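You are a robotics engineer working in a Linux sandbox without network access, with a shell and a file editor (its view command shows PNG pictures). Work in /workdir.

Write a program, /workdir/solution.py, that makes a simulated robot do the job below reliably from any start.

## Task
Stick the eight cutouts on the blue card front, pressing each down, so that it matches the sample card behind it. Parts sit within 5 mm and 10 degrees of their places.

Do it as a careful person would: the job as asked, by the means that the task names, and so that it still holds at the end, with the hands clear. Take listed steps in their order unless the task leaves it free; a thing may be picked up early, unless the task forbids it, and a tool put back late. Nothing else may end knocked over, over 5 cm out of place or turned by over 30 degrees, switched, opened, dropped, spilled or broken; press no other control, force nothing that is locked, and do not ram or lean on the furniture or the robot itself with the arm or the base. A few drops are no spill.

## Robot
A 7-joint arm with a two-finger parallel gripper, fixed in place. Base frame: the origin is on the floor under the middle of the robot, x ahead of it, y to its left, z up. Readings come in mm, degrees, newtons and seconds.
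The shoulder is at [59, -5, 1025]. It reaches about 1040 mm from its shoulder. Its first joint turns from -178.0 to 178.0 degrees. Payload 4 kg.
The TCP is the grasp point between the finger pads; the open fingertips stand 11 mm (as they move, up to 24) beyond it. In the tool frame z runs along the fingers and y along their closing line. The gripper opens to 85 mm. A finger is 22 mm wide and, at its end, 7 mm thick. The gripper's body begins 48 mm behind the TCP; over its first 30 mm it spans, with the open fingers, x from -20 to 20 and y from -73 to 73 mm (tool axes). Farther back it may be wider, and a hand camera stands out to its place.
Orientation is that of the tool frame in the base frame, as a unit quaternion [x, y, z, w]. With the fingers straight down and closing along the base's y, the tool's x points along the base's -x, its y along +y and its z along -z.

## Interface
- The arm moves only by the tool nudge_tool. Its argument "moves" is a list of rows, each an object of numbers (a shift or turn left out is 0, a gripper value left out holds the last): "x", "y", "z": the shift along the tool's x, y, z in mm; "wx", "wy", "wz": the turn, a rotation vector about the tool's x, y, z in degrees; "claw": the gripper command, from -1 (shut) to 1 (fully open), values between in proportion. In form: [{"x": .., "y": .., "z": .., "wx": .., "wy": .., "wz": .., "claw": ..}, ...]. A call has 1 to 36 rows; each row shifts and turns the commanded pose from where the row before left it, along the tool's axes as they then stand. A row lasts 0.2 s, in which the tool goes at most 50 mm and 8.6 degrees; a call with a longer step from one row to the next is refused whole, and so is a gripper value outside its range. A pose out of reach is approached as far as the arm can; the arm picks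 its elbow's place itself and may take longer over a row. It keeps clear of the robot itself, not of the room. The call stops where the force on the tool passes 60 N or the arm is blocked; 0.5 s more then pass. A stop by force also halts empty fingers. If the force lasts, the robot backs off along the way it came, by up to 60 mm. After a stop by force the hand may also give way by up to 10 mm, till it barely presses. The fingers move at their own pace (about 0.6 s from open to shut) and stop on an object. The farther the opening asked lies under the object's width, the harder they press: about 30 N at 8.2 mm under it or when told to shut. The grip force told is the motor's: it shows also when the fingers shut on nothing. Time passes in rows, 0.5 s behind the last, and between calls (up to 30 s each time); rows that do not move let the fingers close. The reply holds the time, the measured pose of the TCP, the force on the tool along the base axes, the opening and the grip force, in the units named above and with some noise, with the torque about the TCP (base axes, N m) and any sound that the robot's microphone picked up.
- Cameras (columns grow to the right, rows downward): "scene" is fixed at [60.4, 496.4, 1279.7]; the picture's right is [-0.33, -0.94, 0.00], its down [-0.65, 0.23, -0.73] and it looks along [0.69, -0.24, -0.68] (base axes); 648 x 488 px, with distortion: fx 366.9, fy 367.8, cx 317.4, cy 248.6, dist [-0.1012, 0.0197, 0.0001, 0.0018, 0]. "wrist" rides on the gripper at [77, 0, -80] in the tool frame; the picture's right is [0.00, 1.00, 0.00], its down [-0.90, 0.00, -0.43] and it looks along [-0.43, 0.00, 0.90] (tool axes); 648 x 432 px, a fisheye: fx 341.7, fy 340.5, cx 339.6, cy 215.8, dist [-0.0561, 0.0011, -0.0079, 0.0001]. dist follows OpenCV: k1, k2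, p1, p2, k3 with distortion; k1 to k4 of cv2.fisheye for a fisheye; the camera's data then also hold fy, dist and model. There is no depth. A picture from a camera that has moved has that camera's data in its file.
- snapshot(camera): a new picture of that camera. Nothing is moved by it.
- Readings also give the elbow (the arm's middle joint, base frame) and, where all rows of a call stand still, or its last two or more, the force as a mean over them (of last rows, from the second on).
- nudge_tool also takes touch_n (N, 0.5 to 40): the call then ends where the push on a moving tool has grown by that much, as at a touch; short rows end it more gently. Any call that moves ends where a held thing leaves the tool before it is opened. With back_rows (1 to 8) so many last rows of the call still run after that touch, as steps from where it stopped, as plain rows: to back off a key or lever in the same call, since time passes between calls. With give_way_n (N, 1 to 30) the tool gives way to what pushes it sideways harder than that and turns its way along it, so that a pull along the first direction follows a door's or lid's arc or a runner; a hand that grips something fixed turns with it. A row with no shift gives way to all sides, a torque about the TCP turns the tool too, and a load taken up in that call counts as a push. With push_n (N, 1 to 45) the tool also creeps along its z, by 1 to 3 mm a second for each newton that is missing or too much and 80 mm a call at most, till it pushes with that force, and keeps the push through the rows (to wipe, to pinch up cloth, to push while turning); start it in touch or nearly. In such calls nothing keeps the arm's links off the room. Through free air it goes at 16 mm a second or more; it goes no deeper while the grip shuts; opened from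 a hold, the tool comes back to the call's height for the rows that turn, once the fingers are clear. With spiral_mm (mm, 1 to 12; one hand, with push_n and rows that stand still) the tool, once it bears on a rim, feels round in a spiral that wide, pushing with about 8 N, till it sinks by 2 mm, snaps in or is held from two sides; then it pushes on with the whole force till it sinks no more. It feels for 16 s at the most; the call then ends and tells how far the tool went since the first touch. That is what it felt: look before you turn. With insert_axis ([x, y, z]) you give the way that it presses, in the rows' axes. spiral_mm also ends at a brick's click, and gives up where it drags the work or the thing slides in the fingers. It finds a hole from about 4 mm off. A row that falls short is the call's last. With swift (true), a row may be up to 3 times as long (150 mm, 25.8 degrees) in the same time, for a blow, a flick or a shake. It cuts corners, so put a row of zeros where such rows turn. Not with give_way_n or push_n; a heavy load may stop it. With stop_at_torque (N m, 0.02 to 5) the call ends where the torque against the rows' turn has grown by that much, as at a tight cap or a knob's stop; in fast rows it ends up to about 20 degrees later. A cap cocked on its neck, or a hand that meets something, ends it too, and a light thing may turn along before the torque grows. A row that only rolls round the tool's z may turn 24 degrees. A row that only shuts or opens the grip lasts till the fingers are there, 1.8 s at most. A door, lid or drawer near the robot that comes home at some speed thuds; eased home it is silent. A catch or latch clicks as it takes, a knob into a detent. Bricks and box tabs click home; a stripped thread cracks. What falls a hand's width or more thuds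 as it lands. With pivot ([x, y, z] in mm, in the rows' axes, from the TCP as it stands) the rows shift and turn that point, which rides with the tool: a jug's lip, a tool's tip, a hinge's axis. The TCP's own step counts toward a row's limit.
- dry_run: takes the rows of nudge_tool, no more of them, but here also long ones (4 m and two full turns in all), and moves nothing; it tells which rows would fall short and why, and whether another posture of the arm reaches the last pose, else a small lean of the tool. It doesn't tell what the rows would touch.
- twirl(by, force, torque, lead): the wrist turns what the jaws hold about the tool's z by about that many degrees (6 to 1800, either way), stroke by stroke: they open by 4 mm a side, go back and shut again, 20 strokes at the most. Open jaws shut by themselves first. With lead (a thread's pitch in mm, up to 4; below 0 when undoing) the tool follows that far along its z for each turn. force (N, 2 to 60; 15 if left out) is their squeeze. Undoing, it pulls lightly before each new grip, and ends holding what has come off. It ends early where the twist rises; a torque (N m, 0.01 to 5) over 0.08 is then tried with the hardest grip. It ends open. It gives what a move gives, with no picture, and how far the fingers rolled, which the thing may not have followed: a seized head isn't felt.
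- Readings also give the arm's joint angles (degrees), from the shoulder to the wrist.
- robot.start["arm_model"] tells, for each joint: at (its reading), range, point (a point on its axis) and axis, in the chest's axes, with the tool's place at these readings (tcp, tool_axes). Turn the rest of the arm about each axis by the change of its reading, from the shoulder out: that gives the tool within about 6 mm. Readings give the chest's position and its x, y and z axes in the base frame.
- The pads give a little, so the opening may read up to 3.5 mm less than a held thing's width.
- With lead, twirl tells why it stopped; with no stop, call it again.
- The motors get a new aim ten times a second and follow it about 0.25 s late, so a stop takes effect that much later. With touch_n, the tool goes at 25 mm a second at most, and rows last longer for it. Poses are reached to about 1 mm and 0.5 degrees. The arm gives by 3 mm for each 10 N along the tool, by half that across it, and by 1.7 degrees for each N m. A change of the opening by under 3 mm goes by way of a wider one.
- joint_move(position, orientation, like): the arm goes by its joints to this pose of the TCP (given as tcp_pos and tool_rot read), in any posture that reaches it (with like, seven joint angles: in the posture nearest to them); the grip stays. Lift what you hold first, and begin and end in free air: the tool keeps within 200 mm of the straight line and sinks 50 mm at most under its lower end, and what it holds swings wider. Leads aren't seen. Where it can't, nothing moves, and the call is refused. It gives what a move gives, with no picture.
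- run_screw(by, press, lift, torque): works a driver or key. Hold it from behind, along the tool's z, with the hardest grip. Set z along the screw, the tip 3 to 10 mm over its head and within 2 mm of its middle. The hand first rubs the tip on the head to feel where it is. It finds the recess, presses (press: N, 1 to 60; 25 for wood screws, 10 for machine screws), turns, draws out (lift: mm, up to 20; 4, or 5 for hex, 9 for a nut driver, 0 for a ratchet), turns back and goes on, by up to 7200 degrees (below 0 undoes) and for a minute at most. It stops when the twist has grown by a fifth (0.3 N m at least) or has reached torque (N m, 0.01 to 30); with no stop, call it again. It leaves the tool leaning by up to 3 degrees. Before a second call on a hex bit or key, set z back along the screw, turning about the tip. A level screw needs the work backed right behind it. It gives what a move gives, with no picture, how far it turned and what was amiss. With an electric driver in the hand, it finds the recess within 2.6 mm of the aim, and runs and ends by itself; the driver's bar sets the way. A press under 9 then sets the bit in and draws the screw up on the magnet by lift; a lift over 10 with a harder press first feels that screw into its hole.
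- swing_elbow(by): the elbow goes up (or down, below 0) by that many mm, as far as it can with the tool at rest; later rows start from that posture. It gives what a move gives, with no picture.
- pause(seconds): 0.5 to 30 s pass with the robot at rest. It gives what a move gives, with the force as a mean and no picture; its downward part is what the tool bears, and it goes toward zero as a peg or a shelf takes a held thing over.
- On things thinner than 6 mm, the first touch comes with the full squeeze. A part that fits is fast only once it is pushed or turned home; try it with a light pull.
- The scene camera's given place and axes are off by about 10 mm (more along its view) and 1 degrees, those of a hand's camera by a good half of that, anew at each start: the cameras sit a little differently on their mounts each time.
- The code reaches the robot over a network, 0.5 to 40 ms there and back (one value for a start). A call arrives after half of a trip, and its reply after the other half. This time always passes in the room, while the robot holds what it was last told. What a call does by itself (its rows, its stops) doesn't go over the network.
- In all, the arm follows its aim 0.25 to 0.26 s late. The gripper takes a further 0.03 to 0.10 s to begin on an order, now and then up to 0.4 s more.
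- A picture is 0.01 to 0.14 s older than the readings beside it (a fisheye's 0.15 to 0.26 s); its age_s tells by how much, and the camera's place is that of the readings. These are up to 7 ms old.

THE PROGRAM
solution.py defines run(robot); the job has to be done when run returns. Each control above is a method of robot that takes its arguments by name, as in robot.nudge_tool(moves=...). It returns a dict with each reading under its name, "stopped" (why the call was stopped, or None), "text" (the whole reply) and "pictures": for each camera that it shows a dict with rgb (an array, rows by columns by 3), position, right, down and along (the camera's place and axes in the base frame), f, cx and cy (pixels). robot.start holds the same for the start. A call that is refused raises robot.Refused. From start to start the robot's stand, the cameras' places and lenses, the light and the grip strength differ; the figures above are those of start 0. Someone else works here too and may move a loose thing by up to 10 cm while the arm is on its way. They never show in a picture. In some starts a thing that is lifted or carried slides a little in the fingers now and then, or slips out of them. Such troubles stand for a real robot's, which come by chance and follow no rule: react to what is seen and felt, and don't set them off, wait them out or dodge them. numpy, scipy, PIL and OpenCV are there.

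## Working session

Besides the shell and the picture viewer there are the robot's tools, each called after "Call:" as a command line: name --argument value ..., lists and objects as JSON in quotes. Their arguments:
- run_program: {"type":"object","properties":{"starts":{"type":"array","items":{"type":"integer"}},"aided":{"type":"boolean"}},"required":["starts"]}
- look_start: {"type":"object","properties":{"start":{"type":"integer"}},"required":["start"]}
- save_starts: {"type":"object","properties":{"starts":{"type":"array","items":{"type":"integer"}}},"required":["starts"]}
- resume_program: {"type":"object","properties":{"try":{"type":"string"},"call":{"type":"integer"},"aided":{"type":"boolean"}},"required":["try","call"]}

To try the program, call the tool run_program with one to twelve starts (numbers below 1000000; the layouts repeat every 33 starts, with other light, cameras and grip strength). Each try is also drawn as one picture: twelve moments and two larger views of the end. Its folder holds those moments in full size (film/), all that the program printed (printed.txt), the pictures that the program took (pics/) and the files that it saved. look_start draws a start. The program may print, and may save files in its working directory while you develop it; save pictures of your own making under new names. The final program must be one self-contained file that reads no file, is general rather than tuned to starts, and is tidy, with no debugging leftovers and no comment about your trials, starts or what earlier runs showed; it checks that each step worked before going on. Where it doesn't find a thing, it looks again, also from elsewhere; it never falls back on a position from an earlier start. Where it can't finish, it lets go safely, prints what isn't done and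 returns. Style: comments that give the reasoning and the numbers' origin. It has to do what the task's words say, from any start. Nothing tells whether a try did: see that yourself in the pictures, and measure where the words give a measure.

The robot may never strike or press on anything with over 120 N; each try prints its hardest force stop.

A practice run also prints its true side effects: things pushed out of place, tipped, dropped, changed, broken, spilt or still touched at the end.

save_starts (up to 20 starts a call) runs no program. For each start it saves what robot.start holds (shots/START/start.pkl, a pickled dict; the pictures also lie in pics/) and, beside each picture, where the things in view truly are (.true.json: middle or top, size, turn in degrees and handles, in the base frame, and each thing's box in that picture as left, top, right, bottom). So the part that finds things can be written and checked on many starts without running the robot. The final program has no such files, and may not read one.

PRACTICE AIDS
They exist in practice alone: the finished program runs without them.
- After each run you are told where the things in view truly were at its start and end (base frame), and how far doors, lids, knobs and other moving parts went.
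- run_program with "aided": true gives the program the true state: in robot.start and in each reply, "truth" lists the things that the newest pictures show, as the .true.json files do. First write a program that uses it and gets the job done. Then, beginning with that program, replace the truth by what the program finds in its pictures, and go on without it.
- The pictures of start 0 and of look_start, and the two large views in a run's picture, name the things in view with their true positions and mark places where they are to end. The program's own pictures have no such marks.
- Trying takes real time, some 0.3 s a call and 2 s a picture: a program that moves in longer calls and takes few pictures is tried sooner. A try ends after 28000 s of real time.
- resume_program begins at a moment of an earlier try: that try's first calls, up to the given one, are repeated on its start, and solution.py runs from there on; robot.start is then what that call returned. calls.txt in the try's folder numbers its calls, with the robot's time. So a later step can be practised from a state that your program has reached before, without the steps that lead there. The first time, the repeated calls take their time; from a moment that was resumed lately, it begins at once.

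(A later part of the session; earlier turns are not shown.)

```bash
cd /workdir; ls runs/056_start8316; cat runs/056_start8316/printed.txt; for d in runs/055* runs/056*; do echo $d $(wc -l < $d/calls.txt); done; cut -c1-130 runs/056_start8316/calls.txt | head -230
```

```text
calls.txt
film
film.png
pics
printed.txt
solution.py
All eight cutouts are pressed down in their places.
runs/055_start7001 363
runs/055_start7102 363
runs/055_start7203 363
runs/055_start7304 364
runs/055_start7405 361
runs/055_start7506 363
runs/056_start8008 363
runs/056_start8110 385
runs/056_start8213 363
runs/056_start8316 387
runs/056_start8420 363
runs/056_start8525 405
1 0.1 s snapshot
2 4.6 s joint_move
3 5.8 s nudge_tool
4 5.8 s snapshot
5 8.3 s nudge_tool
6 12.9 s nudge_tool
7 14.6 s nudge_tool
8 16.8 s nudge_tool
9 18.3 s nudge_tool
10 23.9 s nudge_tool
11 23.9 s snapshot
12 27.3 s nudge_tool
13 27.3 s snapshot
14 29.4 s nudge_tool
15 29.4 s snapshot
16 32.9 s nudge_tool
17 32.9 s snapshot
18 35.0 s nudge_tool
19 35.0 s snapshot
20 37.7 s nudge_tool
21 37.8 s snapshot
22 39.1 s nudge_tool
23 39.2 s snapshot
24 43.5 s nudge_tool
25 43.5 s snapshot
26 47.5 s nudge_tool
27 47.6 s snapshot
28 51.5 s nudge_tool
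29 51.5 s snapshot
30 62.0 s nudge_tool
31 62.0 s snapshot
32 63.6 s nudge_tool
33 63.6 s snapshot
34 65.2 s nudge_tool
35 68.0 s nudge_tool
36 69.5 s nudge_tool
37 71.2 s nudge_tool
38 73.0 s nudge_tool
39 74.7 s nudge_tool
40 76.0 s nudge_tool
41 79.3 s nudge_tool
42 80.5 s nudge_tool
43 80.5 s snapshot
44 81.7 s nudge_tool
45 84.2 s nudge_tool
46 86.1 s nudge_tool
47 88.0 s nudge_tool
48 89.3 s nudge_tool
49 90.8 s nudge_tool
50 92.4 s nudge_tool
51 92.4 s snapshot
52 94.0 s nudge_tool
53 96.3 s nudge_tool
54 98.0 s nudge_tool
55 100.1 s nudge_tool
56 102.7 s nudge_tool
57 104.6 s nudge_tool
58 105.9 s nudge_tool
59 107.5 s nudge_tool
60 107.5 s snapshot
61 109.9 s nudge_tool
62 109.9 s snapshot
63 111.5 s nudge_tool
64 111.5 s snapshot
65 113.5 s nudge_tool
66 116.0 s nudge_tool
67 118.0 s nudge_tool
68 119.5 s nudge_tool
69 121.2 s nudge_tool
70 122.9 s nudge_tool
71 124.3 s nudge_tool
72 126.8 s nudge_tool
73 127.9 s nudge_tool
74 127.9 s snapshot
75 129.2 s nudge_tool
76 131.7 s nudge_tool
77 133.4 s nudge_tool
78 135.2 s nudge_tool
79 136.8 s nudge_tool
80 138.3 s nudge_tool
81 139.8 s nudge_tool
82 139.8 s snapshot
83 141.3 s nudge_tool
84 144.0 s nudge_tool
85 145.5 s nudge_tool
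86 147.5 s nudge_tool
87 150.1 s nudge_tool
88 152.0 s nudge_tool
89 153.3 s nudge_tool
90 154.6 s nudge_tool
91 157.4 s nudge_tool
92 158.9 s nudge_tool
93 160.9 s nudge_tool
94 163.4 s nudge_tool
95 165.3 s nudge_tool
96 166.7 s nudge_tool
97 168.4 s nudge_tool
98 171.1 s nudge_tool
99 172.7 s nudge_tool
100 174.6 s nudge_tool
101 177.1 s nudge_tool
102 179.1 s nudge_tool
103 180.4 s nudge_tool
104 181.9 s nudge_tool
105 182.0 s snapshot
106 184.6 s nudge_tool
107 184.7 s snapshot
108 186.3 s nudge_tool
109 186.4 s snapshot
110 188.4 s nudge_tool
111 190.9 s nudge_tool
112 192.5 s nudge_tool
113 194.2 s nudge_tool
114 196.1 s nudge_tool
115 197.9 s nudge_tool
116 199.2 s nudge_tool
117 201.7 s nudge_tool
118 202.8 s nudge_tool
119 202.9 s snapshot
120 204.2 s nudge_tool
121 207.1 s nudge_tool
122 208.8 s nudge_tool
123 210.4 s nudge_tool
124 211.5 s nudge_tool
125 213.0 s nudge_tool
126 214.6 s nudge_tool
127 214.6 s snapshot
128 216.3 s nudge_tool
129 216.3 s snapshot
130 218.2 s nudge_tool
131 219.3 s nudge_tool
132 222.1 s nudge_tool
133 223.8 s nudge_tool
134 225.5 s nudge_tool
135 227.3 s nudge_tool
136 228.4 s nudge_tool
137 229.5 s nudge_tool
138 231.4 s nudge_tool
139 231.5 s snapshot
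140 232.9 s nudge_tool
141 234.0 s nudge_tool
142 235.1 s nudge_tool
143 235.1 s snapshot
144 236.4 s nudge_tool
145 238.9 s nudge_tool
146 240.7 s nudge_tool
147 242.5 s nudge_tool
148 243.6 s nudge_tool
149 245.1 s nudge_tool
150 246.7 s nudge_tool
151 246.7 s snapshot
152 248.2 s nudge_tool
153 250.7 s nudge_tool
154 252.7 s nudge_tool
155 254.7 s nudge_tool
156 257.2 s nudge_tool
157 259.1 s nudge_tool
158 260.5 s nudge_tool
159 261.8 s nudge_tool
160 264.5 s nudge_tool
161 266.2 s nudge_tool
162 268.1 s nudge_tool
163 270.6 s nudge_tool
164 272.6 s nudge_tool
165 273.9 s nudge_tool
166 275.6 s nudge_tool
167 278.1 s nudge_tool
168 279.9 s nudge_tool
169 282.0 s nudge_tool
170 284.5 s nudge_tool
171 286.4 s nudge_tool
172 287.8 s nudge_tool
173 289.3 s nudge_tool
174 289.3 s snapshot
175 292.0 s nudge_tool
176 292.0 s snapshot
177 293.7 s nudge_tool
178 293.7 s snapshot
179 297.9 s nudge_tool
180 299.0 s nudge_tool
181 301.5 s nudge_tool
182 303.2 s nudge_tool
183 305.0 s nudge_tool
184 306.7 s nudge_tool
185 308.4 s nudge_tool
186 309.8 s nudge_tool
187 312.1 s nudge_tool
188 313.2 s nudge_tool
189 313.3 s snapshot
190 314.4 s nudge_tool
191 317.2 s nudge_tool
192 318.9 s nudge_tool
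193 320.8 s nudge_tool
194 321.9 s nudge_tool
195 323.6 s nudge_tool
196 326.6 s nudge_tool
197 326.6 s snapshot
198 328.2 s nudge_tool
199 330.9 s nudge_tool
200 332.4 s nudge_tool
201 334.3 s nudge_tool
202 336.9 s nudge_tool
203 338.8 s nudge_tool
204 340.1 s nudge_tool
205 341.7 s nudge_tool
206 341.7 s snapshot
207 343.9 s nudge_tool
208 343.9 s snapshot
209 345.5 s nudge_tool
210 345.6 s snapshot
211 347.4 s nudge_tool
212 350.1 s nudge_tool
213 351.8 s nudge_tool
214 353.6 s nudge_tool
215 355.9 s nudge_tool
216 357.7 s nudge_tool
217 358.8 s nudge_tool
218 361.4 s nudge_tool
219 362.5 s nudge_tool
220 362.5 s snapshot
221 363.7 s nudge_tool
222 366.4 s nudge_tool
223 368.1 s nudge_tool
224 370.0 s nudge_tool
225 371.3 s nudge_tool
226 372.9 s nudge_tool
227 374.4 s nudge_tool
228 374.4 s snapshot
229 376.0 s nudge_tool
230 378.7 s nudge_tool
```

```bash
cd /workdir; md5sum runs/055*/solution.py runs/056*/solution.py | cut -c1-32 | sort | uniq -c; ls runs/056_start8316/pics | grep png | head -40 | tr '\n' ' '; echo; grep snapshot runs/056_start8316/calls.txt | cat -n | sed -n 20,32p; for d in runs/055* runs/056*; do echo "$d: $(tr '\n' '|' < $d/printed.txt)"; done
```

```text
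     12 33430f69ca0be62c5f9678ebb9cbf438
000_scene.png 000_wrist.png 001_scene.png 005_wrist.png 015_wrist.png 017_wrist.png 020_wrist.png 022_wrist.png 025_wrist.png 027_wrist.png 029_wrist.png 032_wrist.png 034_wrist.png 037_wrist.png 040_wrist.png 042_wrist.png 055_wrist.png 065_wrist.png 076_wrist.png 078_wrist.png 081_wrist.png 093_wrist.png 103_wrist.png 130_wrist.png 132_wrist.png 134_wrist.png 146_wrist.png 155_wrist.png 157_wrist.png 168_wrist.png 173_wrist.png 182_wrist.png 207_wrist.png 210_wrist.png 212_wrist.png 224_wrist.png 233_wrist.png 242_wrist.png 245_wrist.png 247_wrist.png 
    20	74 127.9 s snapshot
    21	82 139.8 s snapshot
    22	105 182.0 s snapshot
    23	107 184.7 s snapshot
    24	109 186.4 s snapshot
    25	119 202.9 s snapshot
    26	127 214.6 s snapshot
    27	129 216.3 s snapshot
    28	139 231.5 s snapshot
    29	143 235.1 s snapshot
    30	151 246.7 s snapshot
    31	174 289.3 s snapshot
    32	176 292.0 s snapshot
runs/055_start7001: All eight cutouts are pressed down in their places.|
runs/055_start7102: All eight cutouts are pressed down in their places.|
runs/055_start7203: All eight cutouts are pressed down in their places.|
runs/055_start7304: All eight cutouts are pressed down in their places.|
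runs/055_start7405: All eight cutouts are pressed down in their places.|
runs/055_start7506: All eight cutouts are pressed down in their places.|
runs/056_start8008: All eight cutouts are pressed down in their places.|
runs/056_start8110: Trying the seaweed again: it slipped out of the fingers.|All eight cutouts are pressed down in their places.|
runs/056_start8213: All eight cutouts are pressed down in their places.|
runs/056_start8316: All eight cutouts are pressed down in their places.|
runs/056_start8420: All eight cutouts are pressed down in their places.|
runs/056_start8525: Trying the wave again: it slipped out of the fingers.|Trying the seashell again: it slipped out of the fingers.|All eight cutouts are pressed down in their places.|
```

```bash
cd /workdir; python3 -c "
import cv2, numpy as np
n=['132','146','155','168','173','182']
im=[cv2.putText(cv2.imread(f'runs/056_start8316/pics/{k}_wrist.png'),k,(10,30),0,1,(0,0,255),2) for k in n]
cv2.imwrite('dev/extra8316.png',np.vstack([np.hstack(im[:3]),np.hstack(im[3:])]))"
```

```text
(no output)
```

View /workdir/dev/extra8316.png

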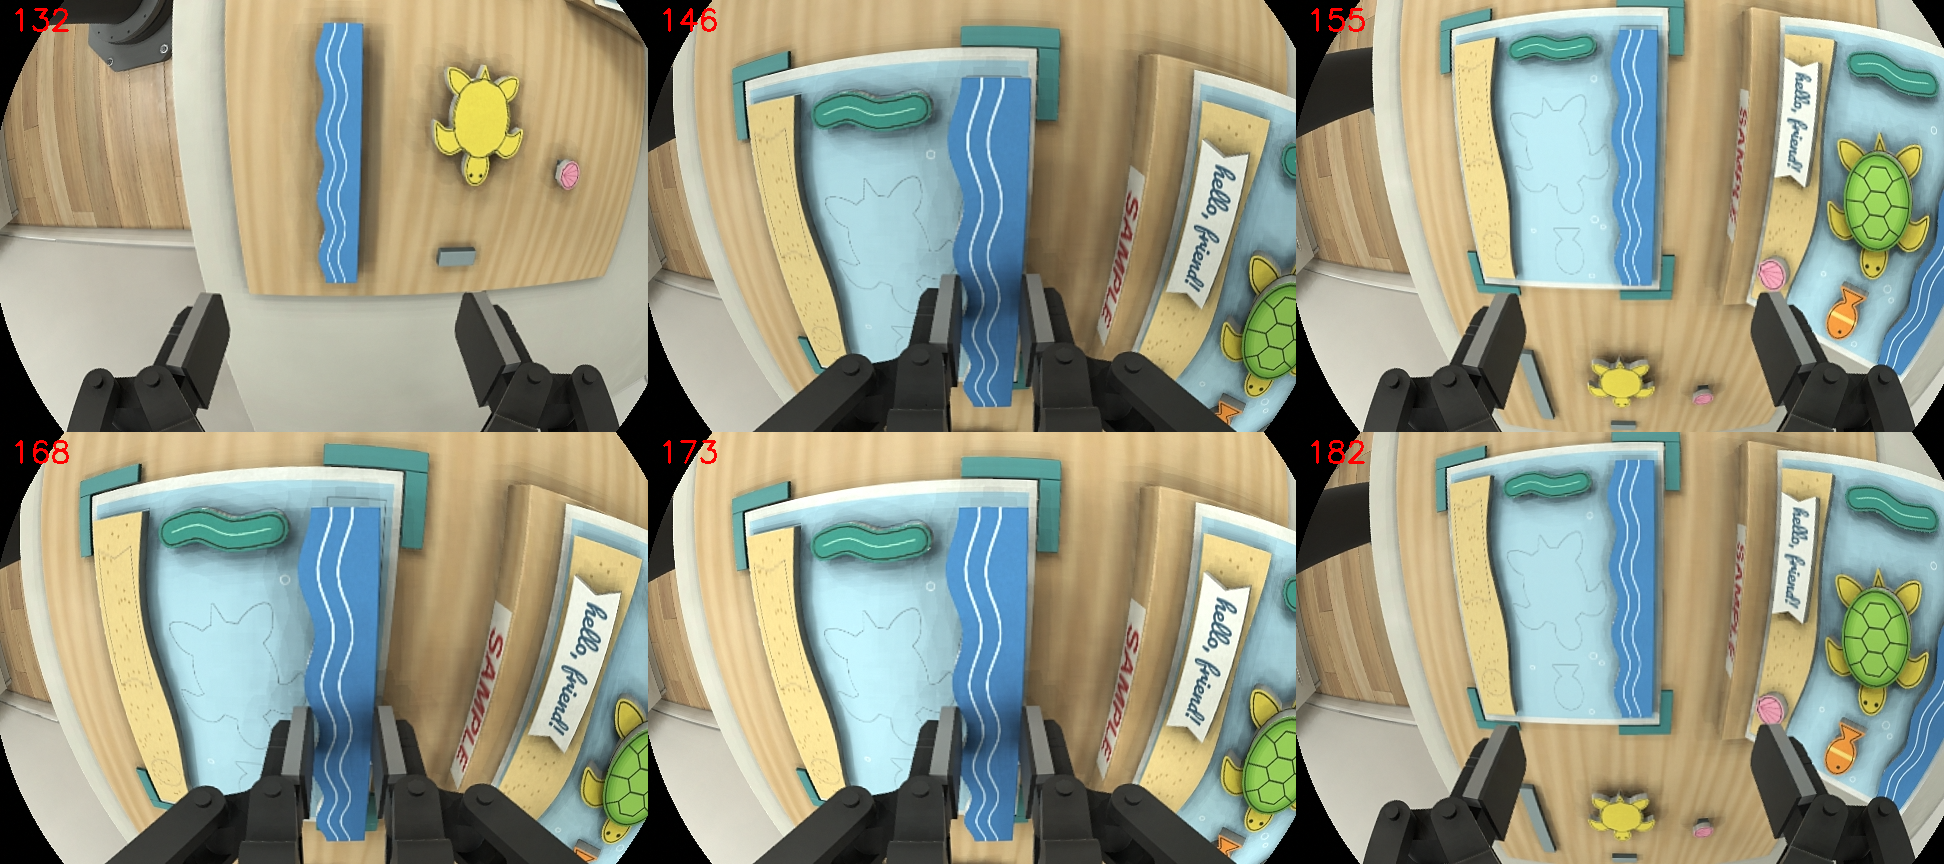

